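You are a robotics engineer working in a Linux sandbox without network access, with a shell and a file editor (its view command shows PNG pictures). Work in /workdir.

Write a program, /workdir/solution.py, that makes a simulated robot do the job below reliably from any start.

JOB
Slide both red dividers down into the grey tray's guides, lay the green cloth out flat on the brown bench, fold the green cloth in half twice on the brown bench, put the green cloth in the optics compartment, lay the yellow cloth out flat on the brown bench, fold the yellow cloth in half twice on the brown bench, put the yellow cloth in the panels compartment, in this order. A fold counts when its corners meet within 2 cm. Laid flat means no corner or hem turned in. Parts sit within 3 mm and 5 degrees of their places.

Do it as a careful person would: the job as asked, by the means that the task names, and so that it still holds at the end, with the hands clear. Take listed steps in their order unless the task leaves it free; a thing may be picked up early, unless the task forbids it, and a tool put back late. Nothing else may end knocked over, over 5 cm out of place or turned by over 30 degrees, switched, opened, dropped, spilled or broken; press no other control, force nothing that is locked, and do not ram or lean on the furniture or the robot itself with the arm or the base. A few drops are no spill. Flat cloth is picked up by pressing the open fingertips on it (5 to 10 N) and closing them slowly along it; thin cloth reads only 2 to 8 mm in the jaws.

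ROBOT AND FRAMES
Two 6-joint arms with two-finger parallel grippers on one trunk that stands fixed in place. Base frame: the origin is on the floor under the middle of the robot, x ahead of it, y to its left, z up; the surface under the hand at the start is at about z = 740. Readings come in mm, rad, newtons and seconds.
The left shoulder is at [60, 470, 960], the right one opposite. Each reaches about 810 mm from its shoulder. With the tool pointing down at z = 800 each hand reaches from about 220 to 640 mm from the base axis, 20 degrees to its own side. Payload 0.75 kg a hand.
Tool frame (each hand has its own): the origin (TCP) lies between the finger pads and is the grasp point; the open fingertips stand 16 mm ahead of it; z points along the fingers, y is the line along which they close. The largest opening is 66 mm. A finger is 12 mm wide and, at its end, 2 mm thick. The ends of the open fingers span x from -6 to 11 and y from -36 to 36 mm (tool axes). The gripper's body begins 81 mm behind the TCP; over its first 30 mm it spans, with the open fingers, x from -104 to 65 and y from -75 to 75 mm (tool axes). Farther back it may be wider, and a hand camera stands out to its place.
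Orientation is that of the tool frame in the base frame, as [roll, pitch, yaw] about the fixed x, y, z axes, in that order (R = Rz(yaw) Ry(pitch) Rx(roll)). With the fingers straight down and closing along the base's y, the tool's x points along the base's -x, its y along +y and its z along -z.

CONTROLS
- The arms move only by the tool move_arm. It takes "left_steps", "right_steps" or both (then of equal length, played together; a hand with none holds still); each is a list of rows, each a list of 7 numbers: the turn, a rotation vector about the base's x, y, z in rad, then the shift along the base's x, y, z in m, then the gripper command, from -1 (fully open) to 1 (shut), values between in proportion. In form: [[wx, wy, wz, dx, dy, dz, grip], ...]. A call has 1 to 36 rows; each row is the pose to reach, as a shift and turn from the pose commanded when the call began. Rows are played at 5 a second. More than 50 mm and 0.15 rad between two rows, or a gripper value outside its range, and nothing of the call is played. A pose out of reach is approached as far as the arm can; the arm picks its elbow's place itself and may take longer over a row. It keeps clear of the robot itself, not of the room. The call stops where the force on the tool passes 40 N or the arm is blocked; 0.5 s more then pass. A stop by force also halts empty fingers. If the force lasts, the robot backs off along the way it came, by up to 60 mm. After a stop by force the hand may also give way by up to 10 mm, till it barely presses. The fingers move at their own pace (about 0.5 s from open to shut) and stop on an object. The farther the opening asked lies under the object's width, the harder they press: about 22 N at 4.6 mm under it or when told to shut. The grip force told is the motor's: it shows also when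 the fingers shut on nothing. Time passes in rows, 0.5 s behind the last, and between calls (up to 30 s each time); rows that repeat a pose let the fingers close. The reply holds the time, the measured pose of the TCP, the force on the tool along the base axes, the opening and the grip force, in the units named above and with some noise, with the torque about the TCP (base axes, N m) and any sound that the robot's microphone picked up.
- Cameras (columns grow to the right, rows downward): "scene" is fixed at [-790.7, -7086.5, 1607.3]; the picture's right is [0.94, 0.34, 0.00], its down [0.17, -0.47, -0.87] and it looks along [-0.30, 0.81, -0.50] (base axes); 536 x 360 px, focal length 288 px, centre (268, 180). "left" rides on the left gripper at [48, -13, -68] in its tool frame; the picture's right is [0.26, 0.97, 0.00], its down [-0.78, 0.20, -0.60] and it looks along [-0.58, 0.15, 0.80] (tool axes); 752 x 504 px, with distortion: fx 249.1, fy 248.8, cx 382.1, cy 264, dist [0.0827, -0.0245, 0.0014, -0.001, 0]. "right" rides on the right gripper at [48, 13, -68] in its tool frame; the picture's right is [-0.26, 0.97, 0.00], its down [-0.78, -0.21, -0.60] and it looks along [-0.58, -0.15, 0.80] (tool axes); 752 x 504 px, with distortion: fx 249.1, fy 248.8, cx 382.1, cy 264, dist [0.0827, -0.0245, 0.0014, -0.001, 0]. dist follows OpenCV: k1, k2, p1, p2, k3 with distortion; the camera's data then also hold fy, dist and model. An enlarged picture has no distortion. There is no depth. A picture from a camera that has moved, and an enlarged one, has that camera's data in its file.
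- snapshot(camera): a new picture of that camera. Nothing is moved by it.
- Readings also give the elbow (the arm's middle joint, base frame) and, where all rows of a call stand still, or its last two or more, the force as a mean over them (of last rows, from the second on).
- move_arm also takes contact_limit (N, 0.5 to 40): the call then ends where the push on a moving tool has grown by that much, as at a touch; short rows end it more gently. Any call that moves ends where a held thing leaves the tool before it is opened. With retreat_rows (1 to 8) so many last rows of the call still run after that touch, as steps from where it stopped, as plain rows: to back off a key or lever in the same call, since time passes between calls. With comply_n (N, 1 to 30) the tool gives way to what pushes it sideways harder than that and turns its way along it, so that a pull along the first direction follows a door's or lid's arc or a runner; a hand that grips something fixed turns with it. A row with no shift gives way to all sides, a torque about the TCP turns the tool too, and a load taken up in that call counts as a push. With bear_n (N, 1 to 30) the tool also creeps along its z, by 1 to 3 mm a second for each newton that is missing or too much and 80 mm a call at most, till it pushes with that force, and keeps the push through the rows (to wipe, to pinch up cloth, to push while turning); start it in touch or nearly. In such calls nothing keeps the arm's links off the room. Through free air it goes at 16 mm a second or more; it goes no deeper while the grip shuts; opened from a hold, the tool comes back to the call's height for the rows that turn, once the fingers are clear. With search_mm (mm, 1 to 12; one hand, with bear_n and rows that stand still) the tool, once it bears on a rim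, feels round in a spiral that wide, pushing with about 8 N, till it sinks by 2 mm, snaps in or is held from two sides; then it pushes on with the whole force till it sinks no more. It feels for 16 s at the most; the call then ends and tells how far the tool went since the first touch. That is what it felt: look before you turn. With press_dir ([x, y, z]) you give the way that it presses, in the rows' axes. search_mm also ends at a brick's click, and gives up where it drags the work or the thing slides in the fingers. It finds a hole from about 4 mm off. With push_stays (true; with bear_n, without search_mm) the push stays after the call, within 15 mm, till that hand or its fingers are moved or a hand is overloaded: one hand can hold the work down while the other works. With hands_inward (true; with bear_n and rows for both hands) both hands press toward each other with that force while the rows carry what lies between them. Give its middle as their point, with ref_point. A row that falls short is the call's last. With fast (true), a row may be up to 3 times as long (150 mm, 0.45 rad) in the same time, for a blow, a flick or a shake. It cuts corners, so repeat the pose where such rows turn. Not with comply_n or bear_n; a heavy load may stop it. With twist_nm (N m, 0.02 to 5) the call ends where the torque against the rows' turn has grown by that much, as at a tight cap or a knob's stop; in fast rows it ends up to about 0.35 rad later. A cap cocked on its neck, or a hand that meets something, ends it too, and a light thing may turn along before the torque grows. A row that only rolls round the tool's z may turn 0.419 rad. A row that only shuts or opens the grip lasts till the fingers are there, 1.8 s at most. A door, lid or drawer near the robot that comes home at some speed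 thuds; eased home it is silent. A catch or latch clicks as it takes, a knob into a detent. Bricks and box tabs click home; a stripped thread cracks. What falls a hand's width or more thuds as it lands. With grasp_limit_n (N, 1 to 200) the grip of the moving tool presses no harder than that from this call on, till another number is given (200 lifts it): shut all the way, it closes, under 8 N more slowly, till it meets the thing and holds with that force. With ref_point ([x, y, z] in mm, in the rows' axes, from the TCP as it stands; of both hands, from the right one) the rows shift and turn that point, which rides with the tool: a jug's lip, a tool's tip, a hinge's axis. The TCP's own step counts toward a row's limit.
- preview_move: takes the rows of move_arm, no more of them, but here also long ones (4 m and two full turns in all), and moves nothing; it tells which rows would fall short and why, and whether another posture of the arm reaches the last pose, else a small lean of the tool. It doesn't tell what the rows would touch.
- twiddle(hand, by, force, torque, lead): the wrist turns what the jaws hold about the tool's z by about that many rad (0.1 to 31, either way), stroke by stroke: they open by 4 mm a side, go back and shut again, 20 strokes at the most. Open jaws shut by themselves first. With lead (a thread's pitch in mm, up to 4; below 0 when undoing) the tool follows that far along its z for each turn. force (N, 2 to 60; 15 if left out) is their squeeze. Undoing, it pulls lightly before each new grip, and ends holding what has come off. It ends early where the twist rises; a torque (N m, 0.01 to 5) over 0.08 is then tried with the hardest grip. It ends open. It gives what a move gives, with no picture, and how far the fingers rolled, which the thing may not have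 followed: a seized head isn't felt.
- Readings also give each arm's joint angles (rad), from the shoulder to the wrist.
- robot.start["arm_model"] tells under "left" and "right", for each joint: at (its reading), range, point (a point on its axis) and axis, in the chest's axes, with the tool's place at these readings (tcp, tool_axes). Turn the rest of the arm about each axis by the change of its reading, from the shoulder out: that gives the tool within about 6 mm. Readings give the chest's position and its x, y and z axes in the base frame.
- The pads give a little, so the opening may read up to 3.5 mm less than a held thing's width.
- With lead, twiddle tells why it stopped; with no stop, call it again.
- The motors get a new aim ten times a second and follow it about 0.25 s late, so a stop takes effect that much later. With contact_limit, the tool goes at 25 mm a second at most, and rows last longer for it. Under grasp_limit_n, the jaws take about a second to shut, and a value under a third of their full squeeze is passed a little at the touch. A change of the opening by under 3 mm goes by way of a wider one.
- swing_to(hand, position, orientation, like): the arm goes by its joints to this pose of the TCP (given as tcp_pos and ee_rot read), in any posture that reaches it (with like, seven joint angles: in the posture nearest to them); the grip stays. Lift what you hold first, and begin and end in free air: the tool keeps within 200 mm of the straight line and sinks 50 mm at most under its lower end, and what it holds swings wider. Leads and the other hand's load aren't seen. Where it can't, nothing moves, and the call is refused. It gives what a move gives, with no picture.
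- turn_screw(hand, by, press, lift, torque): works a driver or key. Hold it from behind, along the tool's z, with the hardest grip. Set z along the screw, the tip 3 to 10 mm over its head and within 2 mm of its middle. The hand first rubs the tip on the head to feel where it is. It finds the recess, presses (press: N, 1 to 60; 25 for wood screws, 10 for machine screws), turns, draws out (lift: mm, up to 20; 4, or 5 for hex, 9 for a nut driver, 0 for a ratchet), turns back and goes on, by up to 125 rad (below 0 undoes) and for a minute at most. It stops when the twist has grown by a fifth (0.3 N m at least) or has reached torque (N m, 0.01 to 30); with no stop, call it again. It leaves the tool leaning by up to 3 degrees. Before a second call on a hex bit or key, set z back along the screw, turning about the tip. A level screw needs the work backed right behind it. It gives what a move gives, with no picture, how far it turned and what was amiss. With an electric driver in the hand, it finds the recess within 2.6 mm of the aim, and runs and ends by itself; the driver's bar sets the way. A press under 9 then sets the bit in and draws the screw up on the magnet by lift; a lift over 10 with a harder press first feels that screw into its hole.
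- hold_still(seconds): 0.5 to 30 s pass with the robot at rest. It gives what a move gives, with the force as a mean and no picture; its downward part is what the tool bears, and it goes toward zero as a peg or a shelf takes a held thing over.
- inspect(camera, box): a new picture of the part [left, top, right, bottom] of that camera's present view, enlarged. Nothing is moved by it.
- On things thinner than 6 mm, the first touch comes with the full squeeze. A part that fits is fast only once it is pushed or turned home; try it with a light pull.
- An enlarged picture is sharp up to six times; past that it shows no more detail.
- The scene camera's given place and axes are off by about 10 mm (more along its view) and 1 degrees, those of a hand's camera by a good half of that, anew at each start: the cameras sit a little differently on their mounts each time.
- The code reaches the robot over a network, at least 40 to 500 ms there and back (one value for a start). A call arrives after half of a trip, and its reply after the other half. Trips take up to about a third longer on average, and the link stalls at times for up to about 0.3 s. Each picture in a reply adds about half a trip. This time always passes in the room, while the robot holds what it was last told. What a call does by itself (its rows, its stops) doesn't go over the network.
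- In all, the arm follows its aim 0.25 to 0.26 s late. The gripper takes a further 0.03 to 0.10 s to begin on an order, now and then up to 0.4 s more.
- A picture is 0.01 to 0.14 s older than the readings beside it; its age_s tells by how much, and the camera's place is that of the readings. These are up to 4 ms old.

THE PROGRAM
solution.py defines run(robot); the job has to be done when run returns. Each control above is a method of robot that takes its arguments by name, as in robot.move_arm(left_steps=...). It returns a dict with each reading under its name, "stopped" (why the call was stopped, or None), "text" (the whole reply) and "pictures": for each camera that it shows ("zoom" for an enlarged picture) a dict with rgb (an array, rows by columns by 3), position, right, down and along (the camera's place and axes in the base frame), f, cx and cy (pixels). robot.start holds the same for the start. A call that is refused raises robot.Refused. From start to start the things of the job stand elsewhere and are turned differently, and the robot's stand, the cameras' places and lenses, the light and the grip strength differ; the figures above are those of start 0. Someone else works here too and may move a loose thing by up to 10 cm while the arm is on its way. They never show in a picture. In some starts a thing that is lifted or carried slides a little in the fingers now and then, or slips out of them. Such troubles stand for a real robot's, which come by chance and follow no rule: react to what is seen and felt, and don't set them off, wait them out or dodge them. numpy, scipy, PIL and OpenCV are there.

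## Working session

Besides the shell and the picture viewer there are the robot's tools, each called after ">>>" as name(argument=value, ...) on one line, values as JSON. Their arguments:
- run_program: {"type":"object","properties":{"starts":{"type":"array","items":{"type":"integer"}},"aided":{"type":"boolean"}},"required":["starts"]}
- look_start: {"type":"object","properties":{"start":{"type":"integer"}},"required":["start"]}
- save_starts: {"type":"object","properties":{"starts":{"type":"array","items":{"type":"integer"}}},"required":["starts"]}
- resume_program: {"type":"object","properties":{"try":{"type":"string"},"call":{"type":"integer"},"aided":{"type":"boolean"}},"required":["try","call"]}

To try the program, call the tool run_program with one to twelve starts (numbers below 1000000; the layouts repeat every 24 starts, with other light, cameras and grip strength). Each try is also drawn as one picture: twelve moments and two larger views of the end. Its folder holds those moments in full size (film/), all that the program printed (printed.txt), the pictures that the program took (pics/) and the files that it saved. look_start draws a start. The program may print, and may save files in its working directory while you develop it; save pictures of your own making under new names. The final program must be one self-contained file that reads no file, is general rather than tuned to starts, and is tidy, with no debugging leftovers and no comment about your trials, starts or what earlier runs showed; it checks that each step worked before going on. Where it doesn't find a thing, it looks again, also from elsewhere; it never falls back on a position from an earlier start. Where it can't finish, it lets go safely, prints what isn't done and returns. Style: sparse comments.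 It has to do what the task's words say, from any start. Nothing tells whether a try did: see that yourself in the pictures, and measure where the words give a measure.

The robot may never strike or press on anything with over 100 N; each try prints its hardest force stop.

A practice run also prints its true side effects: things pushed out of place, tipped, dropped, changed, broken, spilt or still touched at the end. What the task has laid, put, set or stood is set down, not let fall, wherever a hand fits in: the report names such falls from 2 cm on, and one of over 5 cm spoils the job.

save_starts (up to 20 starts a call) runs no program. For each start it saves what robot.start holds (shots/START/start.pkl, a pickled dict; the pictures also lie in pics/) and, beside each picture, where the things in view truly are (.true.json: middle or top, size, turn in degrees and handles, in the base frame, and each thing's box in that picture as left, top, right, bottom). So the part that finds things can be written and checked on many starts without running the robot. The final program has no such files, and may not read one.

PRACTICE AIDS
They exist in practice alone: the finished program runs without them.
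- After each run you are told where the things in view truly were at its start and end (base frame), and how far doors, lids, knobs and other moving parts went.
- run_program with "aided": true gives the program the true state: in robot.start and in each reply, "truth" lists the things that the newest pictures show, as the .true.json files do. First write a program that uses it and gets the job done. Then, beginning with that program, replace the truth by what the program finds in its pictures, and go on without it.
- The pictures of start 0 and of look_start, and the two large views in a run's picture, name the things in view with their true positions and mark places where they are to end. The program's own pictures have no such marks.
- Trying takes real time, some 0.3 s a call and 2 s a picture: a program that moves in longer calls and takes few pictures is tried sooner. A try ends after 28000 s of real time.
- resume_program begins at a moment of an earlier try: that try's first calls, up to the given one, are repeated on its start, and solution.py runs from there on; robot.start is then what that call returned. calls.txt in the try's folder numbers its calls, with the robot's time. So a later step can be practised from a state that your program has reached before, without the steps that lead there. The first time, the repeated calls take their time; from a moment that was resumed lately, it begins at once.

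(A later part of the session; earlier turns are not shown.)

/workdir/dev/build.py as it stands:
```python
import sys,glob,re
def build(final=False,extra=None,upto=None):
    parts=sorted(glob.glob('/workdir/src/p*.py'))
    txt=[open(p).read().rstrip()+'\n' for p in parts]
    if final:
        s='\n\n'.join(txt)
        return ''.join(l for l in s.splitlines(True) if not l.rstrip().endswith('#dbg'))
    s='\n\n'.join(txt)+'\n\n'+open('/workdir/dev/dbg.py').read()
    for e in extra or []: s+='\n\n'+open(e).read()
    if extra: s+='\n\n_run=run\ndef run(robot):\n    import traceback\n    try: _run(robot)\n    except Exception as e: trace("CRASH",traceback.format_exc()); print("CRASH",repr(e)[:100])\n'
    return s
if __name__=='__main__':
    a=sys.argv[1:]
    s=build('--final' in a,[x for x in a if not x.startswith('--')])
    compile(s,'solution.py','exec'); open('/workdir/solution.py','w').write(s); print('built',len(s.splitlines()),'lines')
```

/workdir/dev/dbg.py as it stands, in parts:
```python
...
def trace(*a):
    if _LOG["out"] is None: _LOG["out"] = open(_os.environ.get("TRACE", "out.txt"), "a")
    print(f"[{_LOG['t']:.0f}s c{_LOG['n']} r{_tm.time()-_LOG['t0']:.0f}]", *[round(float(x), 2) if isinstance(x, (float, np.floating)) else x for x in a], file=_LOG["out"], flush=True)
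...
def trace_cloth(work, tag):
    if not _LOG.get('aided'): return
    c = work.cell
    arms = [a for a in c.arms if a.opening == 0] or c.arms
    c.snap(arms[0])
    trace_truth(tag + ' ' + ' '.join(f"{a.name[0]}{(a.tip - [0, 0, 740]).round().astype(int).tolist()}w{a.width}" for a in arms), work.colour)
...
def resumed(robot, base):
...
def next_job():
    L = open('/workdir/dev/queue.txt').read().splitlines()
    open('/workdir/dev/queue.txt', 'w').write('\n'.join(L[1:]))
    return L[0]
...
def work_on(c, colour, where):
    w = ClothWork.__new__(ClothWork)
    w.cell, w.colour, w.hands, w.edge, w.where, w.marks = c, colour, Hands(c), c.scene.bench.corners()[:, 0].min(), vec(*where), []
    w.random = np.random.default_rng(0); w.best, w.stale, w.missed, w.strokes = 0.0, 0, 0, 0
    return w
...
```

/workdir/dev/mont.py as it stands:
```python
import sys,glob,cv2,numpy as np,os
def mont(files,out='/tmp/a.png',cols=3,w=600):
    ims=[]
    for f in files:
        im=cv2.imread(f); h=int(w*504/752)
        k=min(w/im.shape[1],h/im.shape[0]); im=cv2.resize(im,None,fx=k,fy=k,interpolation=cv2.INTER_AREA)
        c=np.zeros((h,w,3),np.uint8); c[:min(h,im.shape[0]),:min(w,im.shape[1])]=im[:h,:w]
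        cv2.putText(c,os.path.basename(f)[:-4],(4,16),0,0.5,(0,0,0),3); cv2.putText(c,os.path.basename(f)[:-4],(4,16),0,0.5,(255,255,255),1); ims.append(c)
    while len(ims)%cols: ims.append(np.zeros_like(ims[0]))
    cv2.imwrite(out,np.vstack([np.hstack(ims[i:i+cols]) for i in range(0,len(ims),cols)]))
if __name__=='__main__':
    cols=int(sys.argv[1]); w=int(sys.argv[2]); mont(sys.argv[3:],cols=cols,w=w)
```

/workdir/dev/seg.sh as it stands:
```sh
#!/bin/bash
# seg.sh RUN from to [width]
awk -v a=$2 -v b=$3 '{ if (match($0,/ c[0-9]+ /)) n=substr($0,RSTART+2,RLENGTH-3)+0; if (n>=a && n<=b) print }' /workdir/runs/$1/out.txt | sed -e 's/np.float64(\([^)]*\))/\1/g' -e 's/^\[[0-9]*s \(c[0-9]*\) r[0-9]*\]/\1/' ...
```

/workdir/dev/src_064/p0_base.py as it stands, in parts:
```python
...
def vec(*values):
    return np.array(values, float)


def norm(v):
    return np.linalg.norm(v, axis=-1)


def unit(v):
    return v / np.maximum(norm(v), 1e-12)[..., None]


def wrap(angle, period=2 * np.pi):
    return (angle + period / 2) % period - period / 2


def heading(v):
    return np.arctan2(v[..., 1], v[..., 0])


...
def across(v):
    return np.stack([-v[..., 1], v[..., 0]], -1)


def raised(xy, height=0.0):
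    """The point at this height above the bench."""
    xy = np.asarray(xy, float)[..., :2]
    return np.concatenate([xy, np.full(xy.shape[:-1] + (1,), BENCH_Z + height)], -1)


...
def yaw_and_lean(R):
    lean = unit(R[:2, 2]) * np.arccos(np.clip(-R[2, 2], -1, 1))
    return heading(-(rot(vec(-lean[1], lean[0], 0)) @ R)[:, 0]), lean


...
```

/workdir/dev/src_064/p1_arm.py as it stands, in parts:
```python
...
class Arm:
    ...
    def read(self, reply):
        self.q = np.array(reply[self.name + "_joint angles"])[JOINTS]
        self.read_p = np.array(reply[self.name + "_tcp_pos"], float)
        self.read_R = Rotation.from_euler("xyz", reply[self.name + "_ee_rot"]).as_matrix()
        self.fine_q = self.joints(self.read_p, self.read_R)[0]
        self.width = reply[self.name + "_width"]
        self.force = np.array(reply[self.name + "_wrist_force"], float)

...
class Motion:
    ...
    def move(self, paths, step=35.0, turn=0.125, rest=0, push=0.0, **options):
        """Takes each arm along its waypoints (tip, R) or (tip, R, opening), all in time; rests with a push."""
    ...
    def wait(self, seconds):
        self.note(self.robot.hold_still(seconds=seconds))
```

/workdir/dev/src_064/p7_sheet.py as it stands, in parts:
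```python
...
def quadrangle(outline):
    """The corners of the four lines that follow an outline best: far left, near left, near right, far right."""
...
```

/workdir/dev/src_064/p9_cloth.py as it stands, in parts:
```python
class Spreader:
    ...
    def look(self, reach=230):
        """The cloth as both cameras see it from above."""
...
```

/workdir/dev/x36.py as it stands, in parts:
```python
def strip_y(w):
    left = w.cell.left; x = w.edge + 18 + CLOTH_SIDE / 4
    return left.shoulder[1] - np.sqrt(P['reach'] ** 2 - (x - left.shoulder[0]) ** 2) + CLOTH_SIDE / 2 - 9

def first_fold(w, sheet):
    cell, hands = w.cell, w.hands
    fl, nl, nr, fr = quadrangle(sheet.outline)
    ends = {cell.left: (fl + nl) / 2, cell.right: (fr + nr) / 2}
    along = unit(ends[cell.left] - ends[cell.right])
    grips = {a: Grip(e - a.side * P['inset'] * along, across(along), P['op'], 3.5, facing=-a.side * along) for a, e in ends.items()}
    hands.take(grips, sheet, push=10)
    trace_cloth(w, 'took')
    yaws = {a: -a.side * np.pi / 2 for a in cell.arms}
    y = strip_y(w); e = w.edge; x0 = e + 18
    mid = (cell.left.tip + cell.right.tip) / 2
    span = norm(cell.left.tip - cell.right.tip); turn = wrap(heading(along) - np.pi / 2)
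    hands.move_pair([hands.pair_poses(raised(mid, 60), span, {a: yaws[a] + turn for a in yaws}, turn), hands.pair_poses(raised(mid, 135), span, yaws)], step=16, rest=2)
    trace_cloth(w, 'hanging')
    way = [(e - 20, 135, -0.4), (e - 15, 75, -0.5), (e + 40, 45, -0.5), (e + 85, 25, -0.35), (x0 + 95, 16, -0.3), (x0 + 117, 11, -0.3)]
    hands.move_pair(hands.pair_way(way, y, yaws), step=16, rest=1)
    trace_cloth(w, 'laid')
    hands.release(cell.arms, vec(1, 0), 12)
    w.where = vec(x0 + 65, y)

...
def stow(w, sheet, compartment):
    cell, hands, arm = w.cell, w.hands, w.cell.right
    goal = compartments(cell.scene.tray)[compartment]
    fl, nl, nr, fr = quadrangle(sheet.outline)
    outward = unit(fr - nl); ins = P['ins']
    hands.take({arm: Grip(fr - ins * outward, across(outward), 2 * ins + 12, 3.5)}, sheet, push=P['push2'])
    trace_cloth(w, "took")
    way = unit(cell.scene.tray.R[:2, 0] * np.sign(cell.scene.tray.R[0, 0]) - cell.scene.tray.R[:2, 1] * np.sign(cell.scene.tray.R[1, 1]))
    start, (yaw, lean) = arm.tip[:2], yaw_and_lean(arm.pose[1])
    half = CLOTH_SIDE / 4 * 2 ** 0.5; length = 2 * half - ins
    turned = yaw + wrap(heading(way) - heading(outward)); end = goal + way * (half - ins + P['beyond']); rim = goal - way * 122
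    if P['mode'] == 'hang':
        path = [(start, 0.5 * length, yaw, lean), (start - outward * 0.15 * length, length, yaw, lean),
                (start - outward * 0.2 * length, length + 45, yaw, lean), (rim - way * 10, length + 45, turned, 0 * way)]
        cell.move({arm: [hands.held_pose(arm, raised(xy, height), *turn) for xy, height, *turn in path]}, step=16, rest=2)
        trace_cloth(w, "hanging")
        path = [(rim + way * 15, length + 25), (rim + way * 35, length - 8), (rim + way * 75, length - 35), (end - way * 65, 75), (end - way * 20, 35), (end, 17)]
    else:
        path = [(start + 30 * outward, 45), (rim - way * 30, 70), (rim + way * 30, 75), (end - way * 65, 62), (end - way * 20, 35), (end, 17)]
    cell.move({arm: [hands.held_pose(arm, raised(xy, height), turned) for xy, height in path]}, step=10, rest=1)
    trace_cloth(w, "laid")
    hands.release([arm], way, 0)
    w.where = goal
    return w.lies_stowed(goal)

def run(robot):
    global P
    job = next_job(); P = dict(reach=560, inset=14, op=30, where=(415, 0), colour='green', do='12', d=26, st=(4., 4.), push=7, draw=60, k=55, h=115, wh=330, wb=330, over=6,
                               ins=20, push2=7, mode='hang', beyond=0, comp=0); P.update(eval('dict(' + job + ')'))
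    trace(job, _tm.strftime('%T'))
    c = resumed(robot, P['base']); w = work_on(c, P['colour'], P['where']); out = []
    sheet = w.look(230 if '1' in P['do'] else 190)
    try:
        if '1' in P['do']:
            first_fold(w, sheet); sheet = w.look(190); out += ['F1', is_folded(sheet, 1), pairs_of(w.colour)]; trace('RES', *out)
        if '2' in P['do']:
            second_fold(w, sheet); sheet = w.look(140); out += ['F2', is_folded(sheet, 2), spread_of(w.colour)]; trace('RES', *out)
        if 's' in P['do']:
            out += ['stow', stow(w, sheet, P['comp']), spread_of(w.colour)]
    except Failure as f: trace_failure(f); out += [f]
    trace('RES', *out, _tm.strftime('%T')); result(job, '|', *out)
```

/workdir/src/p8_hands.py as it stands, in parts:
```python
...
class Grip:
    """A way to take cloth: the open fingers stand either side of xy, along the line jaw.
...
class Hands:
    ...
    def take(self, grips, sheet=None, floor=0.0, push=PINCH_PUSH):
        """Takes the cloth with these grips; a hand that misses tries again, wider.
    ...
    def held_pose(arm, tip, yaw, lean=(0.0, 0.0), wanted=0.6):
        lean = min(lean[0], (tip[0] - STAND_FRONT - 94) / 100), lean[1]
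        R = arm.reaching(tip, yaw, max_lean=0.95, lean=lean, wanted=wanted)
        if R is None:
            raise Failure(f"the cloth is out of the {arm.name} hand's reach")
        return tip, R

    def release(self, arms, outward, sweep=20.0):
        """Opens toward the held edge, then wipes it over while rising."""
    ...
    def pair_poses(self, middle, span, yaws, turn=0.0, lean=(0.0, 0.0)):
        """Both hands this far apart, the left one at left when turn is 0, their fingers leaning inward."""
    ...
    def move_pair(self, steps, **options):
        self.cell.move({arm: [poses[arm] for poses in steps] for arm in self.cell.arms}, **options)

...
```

>>> resume_program(try="064_start12", call=195, aided=true)

```text
start 12: the program ran to its end; ended at 443 s after 51 calls; force stops 0; side effects: none; picture: runs/081_start12/film.png
truly, at the start (base frame, mm): divider middle [387.0, 73.0, 762.0], turned -81.0 degrees; divider middle [535.0, -1.0, 762.0], turned -42.0 degrees; green cloth middle [315.0, 253.0, 753.0], its own corners [[338.0, 246.0, 741.0], [279.0, 180.0, 754.0], [306.0, 153.0, 745.0], [390.0, 354.0, 743.0]], 33% lying open; optics compartment top [365.0, -310.0, 744.0], turned -90.0 degrees; yellow cloth middle [563.0, 255.0, 760.0], its own corners [[509.0, 357.0, 741.0], [535.0, 262.0, 740.0], [546.0, 169.0, 741.0], [670.0, 231.0, 742.0]], 26% lying open; panels compartment top [589.0, -310.0, 744.0], turned -90.0 degrees; cloth tray middle [477.0, -310.0, 757.0], turned -90.0 degrees
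truly, at the end (base frame, mm): divider middle [499.0, -309.0, 766.0], turned -90.0 degrees; divider middle [457.0, -310.0, 766.0], turned -90.0 degrees; green cloth middle [305.0, 81.0, 744.0], its own corners [[243.0, 135.0, 743.0], [242.0, 141.0, 741.0], [244.0, 137.0, 741.0], [241.0, 133.0, 741.0]], 27% lying open; brown bench top [585.0, 0.0, 740.0], turned -90.0 degrees; yellow cloth middle [673.0, 362.0, 753.0], its own corners [[601.0, 372.0, 742.0], [598.0, 330.0, 752.0], [687.0, 365.0, 741.0], [729.0, 279.0, 742.0]], 25% lying open; panels compartment top [589.0, -310.0, 744.0], turned -90.0 degrees
```

>>> resume_program(try="064_start3", call=166, aided=true)

```text
start 3: the program ran to its end; ended at 365 s after 49 calls; force stops 0; side effects: none; picture: runs/082_start3/film.png
truly, at the start (base frame, mm): divider middle [328.0, -45.0, 762.0], turned 97.0 degrees; divider middle [509.0, -60.0, 762.0], turned -122.0 degrees; green cloth middle [331.0, 352.0, 758.0], its own corners [[328.0, 333.0, 740.0], [302.0, 270.0, 762.0], [346.0, 247.0, 746.0], [390.0, 421.0, 741.0]], 29% lying open; brown bench top [585.0, 0.0, 740.0], turned -90.0 degrees; optics compartment top [365.0, -310.0, 744.0], turned -90.0 degrees; yellow cloth middle [601.0, 262.0, 758.0], its own corners [[512.0, 333.0, 741.0], [565.0, 268.0, 741.0], [595.0, 176.0, 741.0], [687.0, 203.0, 745.0]], 23% lying open; panels compartment top [589.0, -310.0, 744.0], turned -90.0 degrees; cloth tray middle [477.0, -310.0, 757.0], turned -90.0 degrees
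truly, at the end (base frame, mm): divider middle [497.0, -310.0, 766.0], turned 90.0 degrees; divider middle [455.0, -310.0, 766.0], turned -90.0 degrees; green cloth middle [311.0, 101.0, 745.0], its own corners [[244.0, 160.0, 745.0], [246.0, 165.0, 741.0], [251.0, 153.0, 741.0], [251.0, 142.0, 742.0]], 27% lying open; brown bench top [585.0, 0.0, 740.0], turned -90.0 degrees; yellow cloth middle [675.0, 375.0, 754.0], its own corners [[615.0, 362.0, 757.0], [650.0, 387.0, 744.0], [655.0, 353.0, 741.0], [716.0, 284.0, 742.0]], 26% lying open; panels compartment top [588.0, -310.0, 744.0], turned -90.0 degrees
```

```bash
cd /workdir; for r in runs/08[012]*; do echo == $r; dev/seg.sh ${r#runs/} 7 100 150 | grep -v -E "motion|folded"; done
```

```text
== runs/080_start1
c11 closed [([0.3,-0.1,3.3],8.5),([0.9,2.9,3.8],8.5)]
c12 took [('l',8.1,-92,0.3),('r',1.8,87,0.3)]
c13 took l[413,127,22]w8.1 r[403,-108,18]w1.8 [[510,-130,12],[294,-116,8],[305,144,5],[513,128,1]] 0.84 32.0
c15 hanging l[409,126,136]w8.1 r[407,-108,135]w1.8 [[424,-128,24],[389,-116,22],[403,135,20],[406,128,26]] 0.16 145.0
c17 laid l[373,212,17]w1.8 r[372,-21,11]w1.8 [[257,-42,1],[262,-36,9],[261,224,7],[265,223,3]] 0.47 26.0
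c22 look green area 0.493 sure 1.00 sides [138. 268. 118. 259.] gaps [10.1  7.7  3.7  1.3] [[395,222],[257,230],[254,-38],[371,-36]]
c22    truth [[255,-40,1],[260,-34,9],[260,224,7],[264,223,2]] 0.48 26.0
c22 RES F1 True L[-4,1,5] R[5,6,8]
c27 TEXT left hand out of reach,approached as far as the arm can: row 7 (row 7: joint 2 at its end (1 is at the shoulder); short by 1.0 mm and 0.052 r
c27 closed [([-3.2,-13.2,3.2],14.5)]
c28 took [('l',1.8,-3,0.12)]
c29 took l[311,-4,11]w1.8 [[268,-33,6],[265,-10,32],[260,225,6],[264,223,2]] 0.45 32.0
c31 drawn l[306,-62,111]w1.8 [[255,-79,105],[255,-54,111],[248,144,6],[251,142,2]] 0.4 113.0
c36 turned l[312,144,14]w1.8 [[261,134,35],[260,151,27],[248,154,5],[249,151,1]] 0.26 35.0
c39 released l[314,172,76]w19.8 r[217,-119,276]w65.5 [[257,151,24],[255,158,6],[248,154,4],[249,151,1]] 0.26 33.0
c42 look green area 0.260 sure 1.00 sides [134. 136. 133. 130.] gaps [5.8 6.5 6.7 3.1] [[381,155],[248,161],[242,25],[375,25]]
c42    truth [[257,151,24],[255,158,6],[248,154,4],[249,151,1]] 0.26 33.0
c42 RES F1 True L[-4,1,5] R[5,6,8] F2 True max 24 pairs [4. 8.] open 0.26 top 33.0
c42 RES F1 True L[-4,1,5] R[5,6,8] F2 True max 24 pairs [4. 8.] open 0.26 top 33.0 04:41:03
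== runs/081_start12
c11 closed [([-2.0,-0.7,2.8],4.9),([0.2,2.1,2.3],0.0)]
c12 took [('l',2.1,-93,0.3),('r',0.0,86,0.3)]
c18 closed [([2.2,1.1,3.0],2.4)]
c19 took [('r',2.1,86,0.3)]
c20 took l[431,97,25]w2.1 r[413,-129,17]w2.1 [[521,-160,1],[298,-131,13],[325,127,1],[531,105,1]] 0.83 41.0
c22 hanging l[424,97,136]w2.1 r[422,-129,135]w2.1 [[430,-151,20],[400,-142,21],[429,113,23],[443,107,20]] 0.12 147.0
c24 laid l[370,209,12]w1.8 r[371,-19,13]w2.1 [[254,-42,6],[254,-34,12],[254,227,1],[251,223,1]] 0.48 25.0
c29 look green area 0.509 sure 1.00 sides [131. 271. 130. 257.] gaps [0.8 5.9 6.2 1. ] [[381,227],[250,230],[253,-40],[383,-31]]
c29    truth [[254,-41,7],[254,-34,11],[254,226,1],[251,223,1]] 0.51 11.0
c29 RES F1 True L[-3,-3,0] R[0,7,4]
c36 TEXT left hand out of reach,approached as far as the arm can: row 9 (row 9: joint 2 at its end (1 is at the shoulder); short by 5.0 mm and 0.017 r
c36 closed [([-1.4,-3.5,2.1],8.8)]
c37 took [('l',2.1,-179,0.12)]
c38 took l[315,-7,17]w2.1 [[259,-30,20],[261,-27,17],[254,227,1],[251,223,1]] 0.48 27.0
c40 drawn l[315,-65,114]w2.1 [[254,-65,108],[255,-68,118],[245,127,1],[242,123,1]] 0.38 123.0
c45 turned l[306,131,15]w2.1 [[250,133,15],[248,139,16],[244,137,1],[241,133,1]] 0.25 26.0
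c48 released l[305,163,77]w20.3 r[223,-108,276]w65.8 [[243,135,3],[242,141,1],[244,137,1],[241,133,1]] 0.27 18.0
c51 look green area 0.256 sure 1.00 sides [130. 134. 132. 130.] gaps [6.9 3.2 4.5 1.2] [[373,155],[243,145],[250,12],[381,25]]
c51    truth [[243,135,3],[242,141,1],[244,137,1],[241,133,1]] 0.27 18.0
c51 RES F1 True L[-3,-3,0] R[0,7,4] F2 True max 8 pairs [3. 3.] open 0.27 top 18.0
c51 RES F1 True L[-3,-3,0] R[0,7,4] F2 True max 8 pairs [3. 3.] open 0.27 top 18.0 04:44:18
== runs/082_start3
c11 closed [([-2.1,1.4,2.6],2.0),([1.8,-1.8,2.9],1.6)]
c12 took [('l',2.0,-89,0.3),('r',1.6,90,0.3)]
c13 took l[415,111,20]w2.0 r[419,-129,16]w1.6 [[534,-143,1],[316,-127,12],[306,127,7],[522,123,1]] 0.85 32.0
c15 hanging l[416,111,133]w2.0 r[417,-128,136]w1.6 [[431,-148,19],[406,-128,22],[406,129,19],[440,114,22]] 0.11 146.0
c17 laid l[366,212,17]w2.0 r[367,-26,14]w1.6 [[252,-45,5],[256,-25,13],[256,232,7],[256,221,4]] 0.49 27.0
c22 look green area 0.519 sure 1.00 sides [130. 276. 131. 264.] gaps [ 4.2  7.2  4.  10.1] [[383,226],[253,235],[251,-41],[382,-39]]
c22    truth [[252,-45,5],[256,-25,12],[256,231,6],[256,221,4]] 0.5 18.0
c22 RES F1 False L[0,10,2] R[4,20,7]
c27 closed [([-3.6,-1.5,1.9],0.0)]
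c28 STOP stopped in row 4 (left hand): the held thing left the tool; the commanded pose is now the measured one
c29 took [('l',0.0,0,0.19)]
c34 closed [([-1.7,-4.8,4.9],3.8)]
c35 took [('l',1.8,0,0.18)]
c36 took l[320,7,16]w1.8 [[273,-31,23],[265,-10,32],[256,233,6],[256,222,4]] 0.45 32.0
c38 drawn l[319,-51,112]w1.8 [[256,-65,113],[261,-62,112],[247,146,7],[247,136,5]] 0.41 124.0
c43 turned l[305,154,14]w2.0 [[244,148,17],[251,161,11],[248,150,4],[248,138,1]] 0.25 34.0
c46 released l[305,184,75]w20.0 r[220,-109,274]w66.1 [[241,156,5],[243,161,1],[248,149,1],[248,138,2]] 0.27 23.0
c49 look green area 0.268 sure 1.00 sides [128. 143. 134. 134.] gaps [7.1 6.3 4.6 3.5] [[372,174],[244,169],[252,26],[385,40]]
c49    truth [[241,156,5],[243,161,1],[248,149,1],[248,138,2]] 0.27 23.0
c49 RES F1 False L[0,10,2] R[4,20,7] F2 True max 24 pairs [ 7. 11.] open 0.27 top 23.0
c49 RES F1 False L[0,10,2] R[4,20,7] F2 True max 24 pairs [ 7. 11.] open 0.27 top 23.0 04:47:41
```

```bash
cd /workdir; python3 - <<'EOF'
s=open('dev/x36.py').read()
s=s.replace("""    outward = unit(fr - nl); ins = P['ins']
    hands.take({arm: Grip(fr - ins * outward,""","""    corner, opposite = (fr, nl) if P['at'] == 'C' else (nr, fl)
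    outward = unit(corner - opposite); ins = P['ins']
    hands.take({arm: Grip(corner - ins * outward,""")
s=s.replace("ins=20,","ins=20, at='C',")
s=s.replace("turned = yaw + wrap(heading(way) - heading(outward)); end","turned = yaw + wrap(heading(way) - heading(outward)); trace('yaw', np.degrees([yaw, turned])); end")
open('dev/x36.py','w').write(s)
EOF
python3 dev/build.py dev/x36.py
cat > dev/queue.txt <<'EOF'
base='064_start12',do='s',where=(312,80)
base='064_start12',do='s',where=(312,80),mode='low'
base='064_start12',do='s',where=(312,80),at='N'
EOF
tail -2 runs/081_start12/calls.txt | cut -c1-150
```

```text
built 2474 lines
245 442.8 s inspect
246 442.9 s inspect
```

>>> resume_program(try="081_start12", call=246, aided=true)

```text
start 12: the program ran to its end; ended at 482 s after 19 calls; force stops 0; side effects: none; picture: runs/083_start12/film.png
truly, at the start (base frame, mm): divider middle [387.0, 73.0, 762.0], turned -81.0 degrees; divider middle [535.0, -1.0, 762.0], turned -42.0 degrees; green cloth middle [315.0, 253.0, 753.0], its own corners [[338.0, 246.0, 741.0], [279.0, 180.0, 754.0], [306.0, 153.0, 745.0], [390.0, 354.0, 743.0]], 33% lying open; optics compartment top [365.0, -310.0, 744.0], turned -90.0 degrees; yellow cloth middle [563.0, 255.0, 760.0], its own corners [[509.0, 357.0, 741.0], [535.0, 262.0, 740.0], [546.0, 169.0, 741.0], [670.0, 231.0, 742.0]], 26% lying open; panels compartment top [589.0, -310.0, 744.0], turned -90.0 degrees; cloth tray middle [477.0, -310.0, 757.0], turned -90.0 degrees
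truly, at the end (base frame, mm): divider middle [499.0, -309.0, 766.0], turned -90.0 degrees; divider middle [457.0, -310.0, 766.0], turned -90.0 degrees; green cloth middle [384.0, -320.0, 757.0], its own corners [[373.0, -253.0, 761.0], [386.0, -232.0, 746.0], [299.0, -280.0, 751.0], [304.0, -283.0, 749.0]], 25% lying open; brown bench top [585.0, 0.0, 740.0], turned -90.0 degrees; optics compartment top [365.0, -310.0, 744.0], turned -90.0 degrees; yellow cloth middle [673.0, 362.0, 753.0], its own corners [[601.0, 372.0, 742.0], [598.0, 330.0, 752.0], [687.0, 365.0, 741.0], [729.0, 279.0, 742.0]], 25% lying open; panels compartment top [589.0, -310.0, 744.0], turned -90.0 degrees; cloth tray middle [477.0, -310.0, 757.0], turned -90.0 degrees
```

```bash
cd /workdir; for r in runs/083*; do echo == $r; dev/seg.sh ${r#runs/} 0 100 170 ; done
```

```text
== runs/083_start12
c0 base='064_start12',do='s',where=(312,80) 04:51:04
c3 look green area 0.257 sure 1.00 sides [130. 135. 132. 131.] gaps [7.  3.3 4.4 1.4] [[372,155],[243,145],[250,11],[381,24]]
c3    truth [[243,135,3],[242,141,1],[244,137,1],[241,133,1]] 0.27 18.0
c5 motion [-0.71  2.81] -0.68 0.47 72
c9 closed [([-2.4,4.2,4.3],4.5)]
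c10 took [('r',3.8,108,0.3)]
c11 took r[367,35,12]w3.8 [[300,152,3],[304,158,2],[303,157,1],[299,154,1]] 0.21 38.0
c11 yaw [108.89 105.41]
c13 hanging r[274,-218,208]w3.5 [[259,-185,94],[285,-160,82],[269,-224,44],[273,-248,44]] 0.14 224.0
c15 laid r[419,-359,19]w3.5 [[373,-253,21],[386,-232,5],[299,-280,12],[304,-283,10]] 0.21 49.0
c19 look green area 0.262 sure 1.00 sides [175. 171. 142. 136.] gaps [ 0.5 83.2  1.3  7.6] [[459,-255],[295,-194],[313,-364],[453,-391]]
c19    truth [[373,-253,21],[386,-232,6],[299,-280,11],[304,-283,9]] 0.25 46.0
c19 RES stow max 99 pairs [ 6. 29.] open 0.25 top 46.0 [21,-7]
c19 folded? 2 [44. 40. 11.  5.] [ 1. 83.  1.  8.] 10.44
c19 RES stow False max 99 pairs [ 6. 29.] open 0.25 top 46.0 04:52:48
```

```bash
cd /workdir; python3 dev/mont.py 3 480 $(ls runs/083_start12/pics/*.png | tail -7 | tail -6)
```

```text
(no output)
```

View /tmp/a.png

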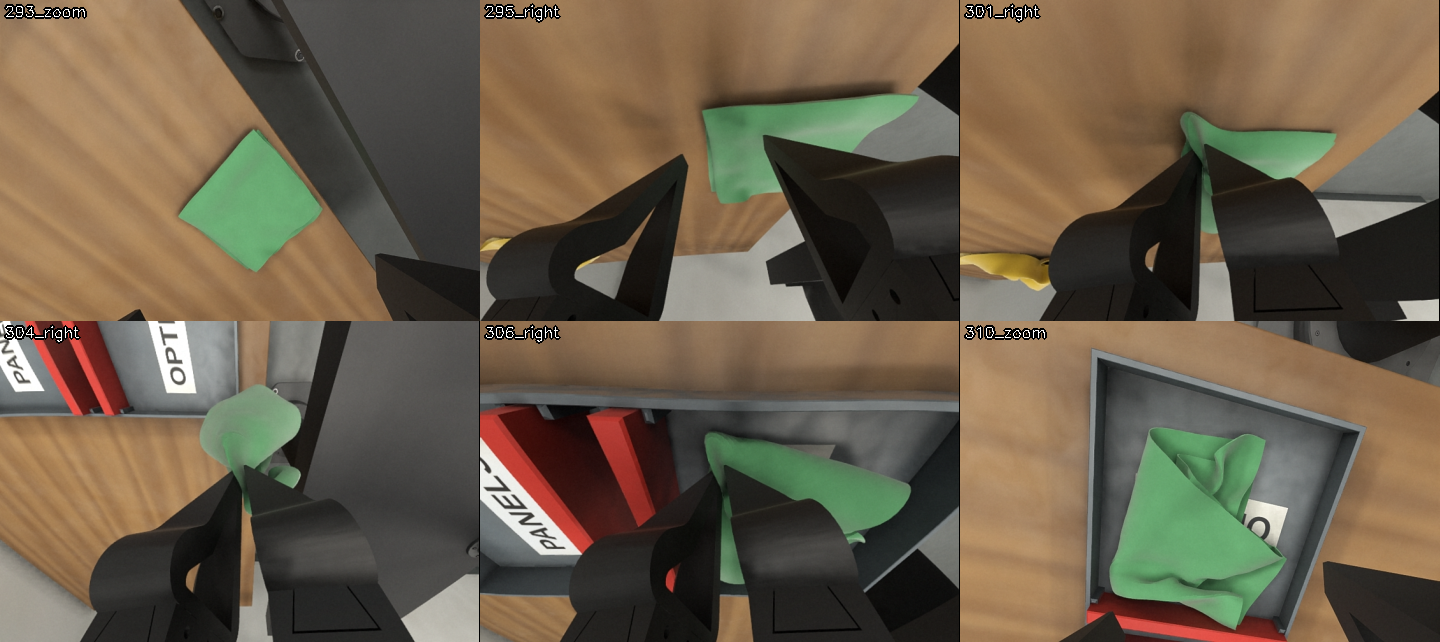

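>>> resume_program(try="081_start12", call=246, aided=true)

```text
start 12: the program ran to its end; ended at 478 s after 19 calls; force stops 0; side effects: none; picture: runs/084_start12/film.png
truly, at the start (base frame, mm): divider middle [387.0, 73.0, 762.0], turned -81.0 degrees; divider middle [535.0, -1.0, 762.0], turned -42.0 degrees; green cloth middle [315.0, 253.0, 753.0], its own corners [[338.0, 246.0, 741.0], [279.0, 180.0, 754.0], [306.0, 153.0, 745.0], [390.0, 354.0, 743.0]], 33% lying open; optics compartment top [365.0, -310.0, 744.0], turned -90.0 degrees; yellow cloth middle [563.0, 255.0, 760.0], its own corners [[509.0, 357.0, 741.0], [535.0, 262.0, 740.0], [546.0, 169.0, 741.0], [670.0, 231.0, 742.0]], 26% lying open; panels compartment top [589.0, -310.0, 744.0], turned -90.0 degrees; cloth tray middle [477.0, -310.0, 757.0], turned -90.0 degrees
truly, at the end (base frame, mm): divider middle [499.0, -309.0, 766.0], turned -90.0 degrees; divider middle [457.0, -310.0, 766.0], turned -90.0 degrees; green cloth middle [379.0, -311.0, 750.0], its own corners [[345.0, -246.0, 749.0], [341.0, -235.0, 746.0], [332.0, -234.0, 745.0], [327.0, -237.0, 745.0]], 26% lying open; brown bench top [585.0, 0.0, 740.0], turned -90.0 degrees; optics compartment top [365.0, -310.0, 744.0], turned -90.0 degrees; yellow cloth middle [673.0, 362.0, 753.0], its own corners [[601.0, 372.0, 742.0], [598.0, 330.0, 752.0], [687.0, 365.0, 741.0], [729.0, 279.0, 742.0]], 25% lying open; panels compartment top [589.0, -310.0, 744.0], turned -90.0 degrees; cloth tray middle [477.0, -310.0, 757.0], turned -90.0 degrees
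```

>>> resume_program(try="081_start12", call=246, aided=true)

```text
start 12: the program ran to its end; ended at 491 s after 20 calls; force stops 0; side effects: none; picture: runs/085_start12/film.png
truly, at the start (base frame, mm): divider middle [387.0, 73.0, 762.0], turned -81.0 degrees; divider middle [535.0, -1.0, 762.0], turned -42.0 degrees; green cloth middle [315.0, 253.0, 753.0], its own corners [[338.0, 246.0, 741.0], [279.0, 180.0, 754.0], [306.0, 153.0, 745.0], [390.0, 354.0, 743.0]], 33% lying open; optics compartment top [365.0, -310.0, 744.0], turned -90.0 degrees; yellow cloth middle [563.0, 255.0, 760.0], its own corners [[509.0, 357.0, 741.0], [535.0, 262.0, 740.0], [546.0, 169.0, 741.0], [670.0, 231.0, 742.0]], 26% lying open; panels compartment top [589.0, -310.0, 744.0], turned -90.0 degrees; cloth tray middle [477.0, -310.0, 757.0], turned -90.0 degrees
truly, at the end (base frame, mm): divider middle [499.0, -309.0, 766.0], turned -90.0 degrees; divider middle [457.0, -310.0, 766.0], turned -90.0 degrees; green cloth middle [365.0, -319.0, 752.0], its own corners [[345.0, -368.0, 745.0], [341.0, -359.0, 747.0], [308.0, -389.0, 745.0], [348.0, -268.0, 744.0]], 25% lying open; brown bench top [585.0, 0.0, 740.0], turned -90.0 degrees; optics compartment top [365.0, -310.0, 744.0], turned -90.0 degrees; yellow cloth middle [673.0, 362.0, 753.0], its own corners [[601.0, 372.0, 742.0], [598.0, 330.0, 752.0], [687.0, 365.0, 741.0], [729.0, 279.0, 742.0]], 25% lying open; panels compartment top [589.0, -310.0, 744.0], turned -90.0 degrees; cloth tray middle [477.0, -310.0, 757.0], turned -90.0 degrees
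```

```bash
cd /workdir; for r in runs/08[45]*; do echo == $r; dev/seg.sh ${r#runs/} 4 100 170 ; done; python3 dev/mont.py 3 480 $(ls runs/084_start12/pics/*.png | tail -3) $(ls runs/085_start12/pics/*.png | tail -3)
```

```text
== runs/084_start12
c5 motion [-0.96  3.16] -0.65 0.52 69
c10 closed [([0.7,1.8,4.9],1.8)]
c11 took [('r',1.8,108,0.3)]
c12 took r[363,36,11]w1.8 [[267,131,5],[261,142,2],[258,140,1],[255,136,1]] 0.24 44.0
c12 yaw [108.92 105.52]
c15 laid r[420,-359,19]w1.8 [[344,-249,9],[341,-235,7],[332,-234,5],[327,-237,5]] 0.24 42.0
c19 look green area 0.260 sure 1.00 sides [128. 137. 132. 134.] gaps [2.5 5.7 3.9 2.3] [[459,-250],[332,-228],[315,-364],[445,-384]]
c19    truth [[345,-246,9],[341,-235,6],[332,-234,5],[327,-237,5]] 0.26 39.0
c19 RES stow max 21 pairs [6. 9.] open 0.26 top 39.0 [19,0]
c19 folded? 2 [-3.  6.  1.  3.] [3. 6. 4. 2.] 2.1
c19 RES stow False max 21 pairs [6. 9.] open 0.26 top 39.0 04:55:18
== runs/085_start12
c5 motion [-0.25  0.57] -0.04 0.52 71
c10 closed [([3.0,-2.4,2.5],3.8)]
c11 took [('r',3.8,49,0.3)]
c12 took r[262,29,23]w3.8 [[233,109,0],[236,121,2],[240,130,1],[239,129,1]] 0.23 44.0
c12 yaw [ 49.5 135.3]
c14 hanging r[273,-214,215]w3.5 [[260,-241,143],[267,-243,137],[310,-250,93],[324,-239,97]] 0.13 228.0
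c16 laid r[422,-357,16]w3.5 [[345,-368,6],[342,-360,7],[308,-389,5],[347,-268,4]] 0.24 38.0
c20 look green area 0.248 sure 1.00 sides [136. 132. 124. 125.] gaps [1.4 3.  2.7 1.4] [[425,-249],[290,-258],[311,-388],[434,-374]]
c20    truth [[345,-368,5],[341,-359,7],[308,-389,5],[348,-268,4]] 0.25 36.0
c20 RES stow max 127 pairs [10. 43.] open 0.25 top 36.0 [-4,-9]
c20 folded? 2 [ 5.  1. -7. -6.] [1. 3. 3. 1.] 5.37
c20 RES stow True max 127 pairs [10. 43.] open 0.25 top 36.0 04:58:44
```

View /tmp/a.png

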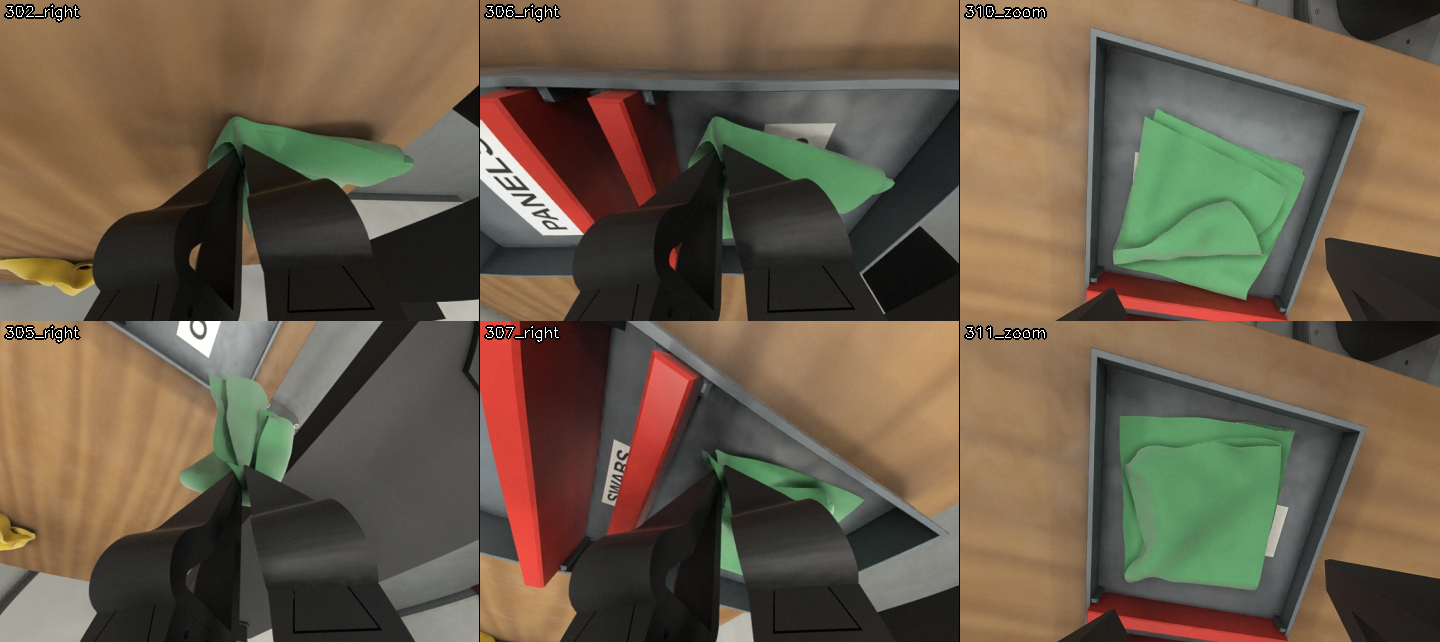

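```bash
cd /workdir; python3 dev/mont.py 3 600 $(ls runs/080_start1/pics/*zoom.png | tail -2) $(ls runs/080_start1/pics/*zoom.png | head -1) $(ls runs/082_start3/pics/*zoom.png | tail -2) $(ls runs/082_start3/pics/*zoom.png | sed -n 4p); grep -h "RES stow" runs/064*/out.txt
```

```text
[406s c239 r705] RES stow max 13 pairs [7. 8.] open 0.26 top 24.0 [-3, 3]
[702s c398 r1329] RES stow max 113 pairs [17. 51.] open 0.3 top 61.0 [3, 45]
[1196s c675 r2363] RES stow max 92 pairs [13. 35.] open 0.26 top 42.0 [7, 19]
```

View /tmp/a.png

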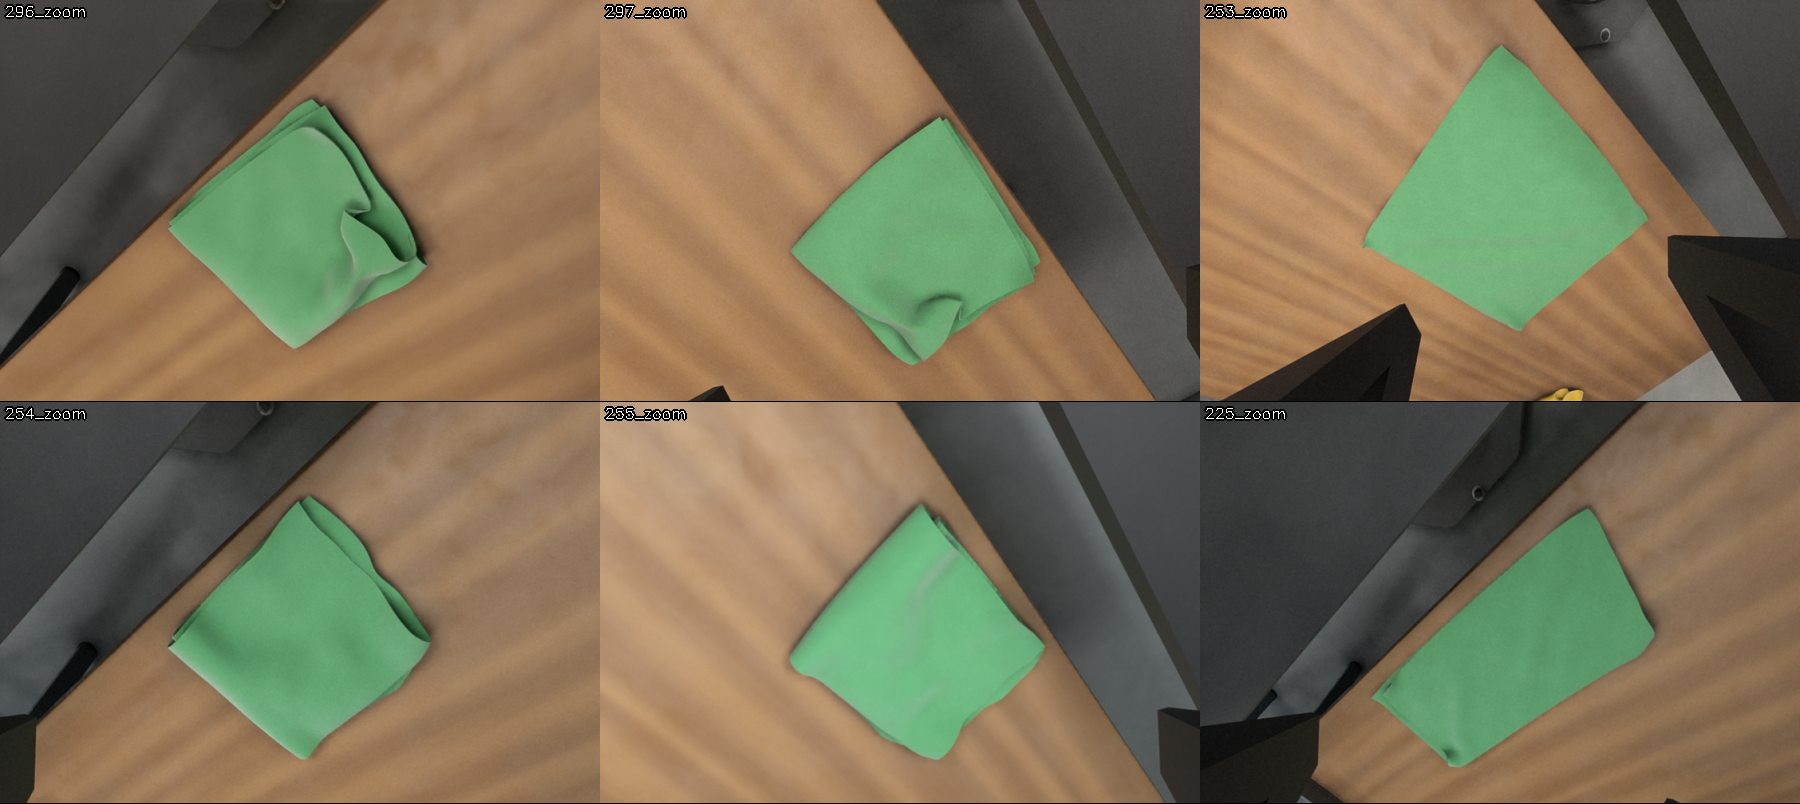

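```bash
cd /workdir; cat > /tmp/diag.py <<'EOF'
import re,glob,numpy as np
for f in sorted(glob.glob('runs/0[456]*/out.txt')):
    out=[]; col=''
    for l in open(f):
        m=re.search(r'look (\w+)',l)
        if m: col=m.group(1)[0]
        m=re.search(r'   truth (\[\[.*\]\]) ([\d.]+) ([\d.]+)',l)
        if m and float(m.group(2))>=0.96:
            p=np.array(eval(m.group(1)),float); d=lambda i,j:np.linalg.norm(p[i]-p[j])
            s=[d(i,(i+1)%4) for i in range(4)]
            if min(s)>250:
                face='+' if np.cross(p[1]-p[0],p[2]-p[1])[2]>0 else '-'
                out.append(f"{col}{face}{d(0,2)-d(1,3):.0f}({np.mean(s):.0f},z{''.join(str(int(min(z//3,9))) for z in p[:,2])})")
    if out: print(f[5:-8],' '.join(out[:9]))
EOF
python3 /tmp/diag.py | cut -c1-220 | tail -45
```

```text
050_start4 g-15(262,z0002) g-8(258,z0022) g-17(259,z0003)
052_start4 g-11(259,z0011) g-21(256,z0023) g-16(256,z0013) g-17(258,z0013) g-17(255,z0013) g-15(257,z0012) g-16(258,z0013)
056_start12 g-32(257,z0300)
064_start0 g+7(258,z1000) g+8(258,z1000)
064_start1 g-10(253,z5320) g+22(257,z0000) g+18(259,z0000)
064_start12 g-8(262,z0400) g+16(259,z3013)
064_start3 g-18(260,z0420) y+-6(260,z0401) y+17(258,z0023) y+4(260,z0011)
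064_start9 g-0(259,z0120) g-30(257,z0000) g-20(260,z0000)
066_start1 g-10(253,z5320)
067_start3 g-18(260,z0420)
068_start12 g-8(262,z0400)
069_start1 g-10(253,z5320)
```

```bash
cd /workdir; cat > dev/x37.py <<'EOF'
def run(robot):
    job = next_job(); P = dict(where=(415, 0), colour='green'); P.update(eval('dict(' + job + ')'))
    c = cell = resumed(robot, P['base']); w = work_on(c, P['colour'], P['where']); hands = w.hands
    sheet = w.look()
    fl, nl, nr, fr = quadrangle(sheet.outline)
    ends = {cell.left: (fl + nl) / 2, cell.right: (fr + nr) / 2}
    along = unit(ends[cell.left] - ends[cell.right])
    grips = {a: Grip(e - a.side * 14 * along, across(along), 30, 3.5, facing=-a.side * along) for a, e in ends.items()}
    hands.take(grips, sheet, push=10)
    yaws = {a: -a.side * np.pi / 2 for a in cell.arms}
    mid = (cell.left.tip + cell.right.tip) / 2
    span = norm(cell.left.tip - cell.right.tip)
    hands.move_pair([hands.pair_poses(raised(mid, 170), span, yaws)], step=16, rest=2)
    trace_cloth(w, 'hang0')
    cell.wait(3); trace_cloth(w, 'hang3')
    hands.move_pair([hands.pair_poses(raised(mid + [0, d, 0], 170), span, yaws) for d in (25, -25, 25, -25, 0)], step=45, rest=5)
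    trace_cloth(w, 'shaken')
    hands.move_pair([hands.pair_poses(raised(mid, 170), span + 12, yaws)], step=16, rest=4)
    trace_cloth(w, 'taut')
    hands.move_pair([hands.pair_poses(raised(mid, 170), span + 24, yaws)], step=16, rest=4)
    trace_cloth(w, 'tauter')
    hands.move_pair([hands.pair_poses(raised(mid, 170), span - 15, yaws)], step=16, rest=4)
    trace_cloth(w, 'slack')
EOF
python3 dev/build.py dev/x37.py; echo "base='064_start3'" > dev/queue.txt
```

```text
built 2397 lines
```

>>> resume_program(try="064_start3", call=166, aided=true)

```text
start 3: the program ran to its end; ended at 335 s after 31 calls; force stops 0; side effects: optics cloth is still touched; picture: runs/086_start3/film.png
truly, at the start (base frame, mm): divider middle [328.0, -45.0, 762.0], turned 97.0 degrees; divider middle [509.0, -60.0, 762.0], turned -122.0 degrees; green cloth middle [331.0, 352.0, 758.0], its own corners [[328.0, 333.0, 740.0], [302.0, 270.0, 762.0], [346.0, 247.0, 746.0], [390.0, 421.0, 741.0]], 29% lying open; brown bench top [585.0, 0.0, 740.0], turned -90.0 degrees; optics compartment top [365.0, -310.0, 744.0], turned -90.0 degrees; yellow cloth middle [601.0, 262.0, 758.0], its own corners [[512.0, 333.0, 741.0], [565.0, 268.0, 741.0], [595.0, 176.0, 741.0], [687.0, 203.0, 745.0]], 23% lying open; panels compartment top [589.0, -310.0, 744.0], turned -90.0 degrees; cloth tray middle [477.0, -310.0, 757.0], turned -90.0 degrees
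truly, at the end (base frame, mm): divider middle [497.0, -310.0, 766.0], turned 90.0 degrees; divider middle [455.0, -310.0, 766.0], turned -90.0 degrees; green cloth middle [418.0, 3.0, 851.0], its own corners [[431.0, -132.0, 793.0], [385.0, -114.0, 806.0], [401.0, 133.0, 802.0], [428.0, 123.0, 794.0]], 17% lying open; brown bench top [585.0, 0.0, 740.0], turned -90.0 degrees; yellow cloth middle [675.0, 375.0, 754.0], its own corners [[615.0, 362.0, 757.0], [650.0, 387.0, 744.0], [655.0, 353.0, 741.0], [716.0, 284.0, 742.0]], 26% lying open; cloth tray middle [476.0, -310.0, 757.0], turned -90.0 degrees
```

```bash
cd /workdir; dev/seg.sh 086_start3 0 100 170
```

```text
c3 look green area 1.011 sure 1.00 sides [264. 265. 261. 258.] gaps [1.  5.6 7.2 4.3] [[548,118],[284,130],[290,-135],[551,-140]]
c3    truth [[549,-142,1],[289,-129,13],[286,127,8],[547,120,1]] 0.99 13.0
c5 motion [-0.26  2.41] 0.46 0.56 51
c6 motion [ 0.04 -1.65] 0.08 0.33 69
c9 closed [([1.2,0.8,2.8],4.0),([1.8,-1.1,2.7],0.0)]
c10 STOP stopped in row 4 (right hand): the held thing left the tool; the commanded pose is now the measured one
c11 took [('l',2.0,-89,0.3),('r',0.0,90,0.3)]
c13 motion [-1.59  9.66] -2.4 1.42 66
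c18 closed [([0.0,-0.9,2.8],1.6)]
c19 took [('r',1.6,90,0.3)]
c21 hang0 l[415,112,168]w2.0 r[417,-115,171]w1.6 [[427,-138,53],[384,-119,66],[387,132,60],[415,123,50]] 0.15 180.0
c23 hang3 l[415,111,170]w2.0 r[418,-115,172]w1.6 [[431,-138,55],[383,-118,67],[388,131,61],[414,123,52]] 0.16 182.0
c25 shaken l[417,111,171]w2.0 r[415,-116,173]w1.6 [[426,-139,55],[382,-118,66],[394,131,61],[412,121,52]] 0.15 183.0
c27 taut l[415,117,171]w2.0 r[416,-121,169]w1.6 [[425,-137,52],[387,-120,61],[396,134,60],[419,122,51]] 0.11 182.0
c29 tauter l[412,120,171]w2.0 r[414,-123,167]w1.6 [[421,-137,52],[387,-119,59],[400,134,59],[415,123,51]] 0.09 182.0
c31 slack l[417,110,172]w2.0 r[418,-111,172]w1.6 [[429,-136,53],[382,-117,66],[396,130,63],[426,119,54]] 0.17 184.0
```

```bash
cd /workdir; python3 - <<'EOF'
s=open('dev/x36.py').read()
s=s.replace("st=(4., 4.)","st=(4.5, 1.8)").replace("draw=60","draw=115").replace("over=6","over=9").replace("mode='hang'","mode='low'").replace("ins=20,","ins=15, wipe=22, zl=60,")
s=s.replace("reach=560","reach=550").replace("x0 = e + 18","x0 = e + 22").replace("w.edge + 18","w.edge + 22")
s=s.replace("""    hands.release(cell.arms, vec(1, 0), 12)
""","""    poses = {a: a.pose for a in cell.arms}
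    def shifted(dx, z, op): return {a: [(*hands.held_pose(a, raised(p + [dx, 0, 0], z), *yaw_and_lean(R), wanted=0.3), op)] for a, (p, R) in poses.items()}
    cell.move(shifted(9, 12, 20), step=3.5, rest=1)
    cell.move({a: p + q for (a, p), q in zip(shifted(9 + P['wipe'], 12, 20).items(), shifted(15 + P['wipe'], 70, 20).values())}, step=8)
""")
s=s.replace("(x0 + 117, 11, -0.3)","(x0 + 115, 10, -0.4)").replace("(x0 + 95, 16, -0.3)","(x0 + 95, 15, -0.4)")
s=s.replace("path = [(start + 30 * outward, 45), (rim - way * 30, 70), (rim + way * 30, 75), (end - way * 65, 62), (end - way * 20, 35), (end, 17)]",
 "path = [(start + 30 * outward, 30), (rim - way * 50, P['zl'] - 5), (rim + way * 30, P['zl']), (end - way * 65, P['zl'] - 5), (end - way * 20, 35), (end, 17)]")
s=s.replace("2 * ins + 12, 3.5)","2 * ins + 12, 6)")
s=s.replace("goal + way * (half - ins + P['beyond'])","goal + way * (half - ins + P['beyond'])")
open('dev/x36.py','w').write(s)
EOF
python3 dev/build.py dev/x36.py
cat > dev/queue.txt <<'EOF'
base='064_start1',do='12s'
base='064_start3',do='12s',comp=1
EOF
```

```text
built 2477 lines
```

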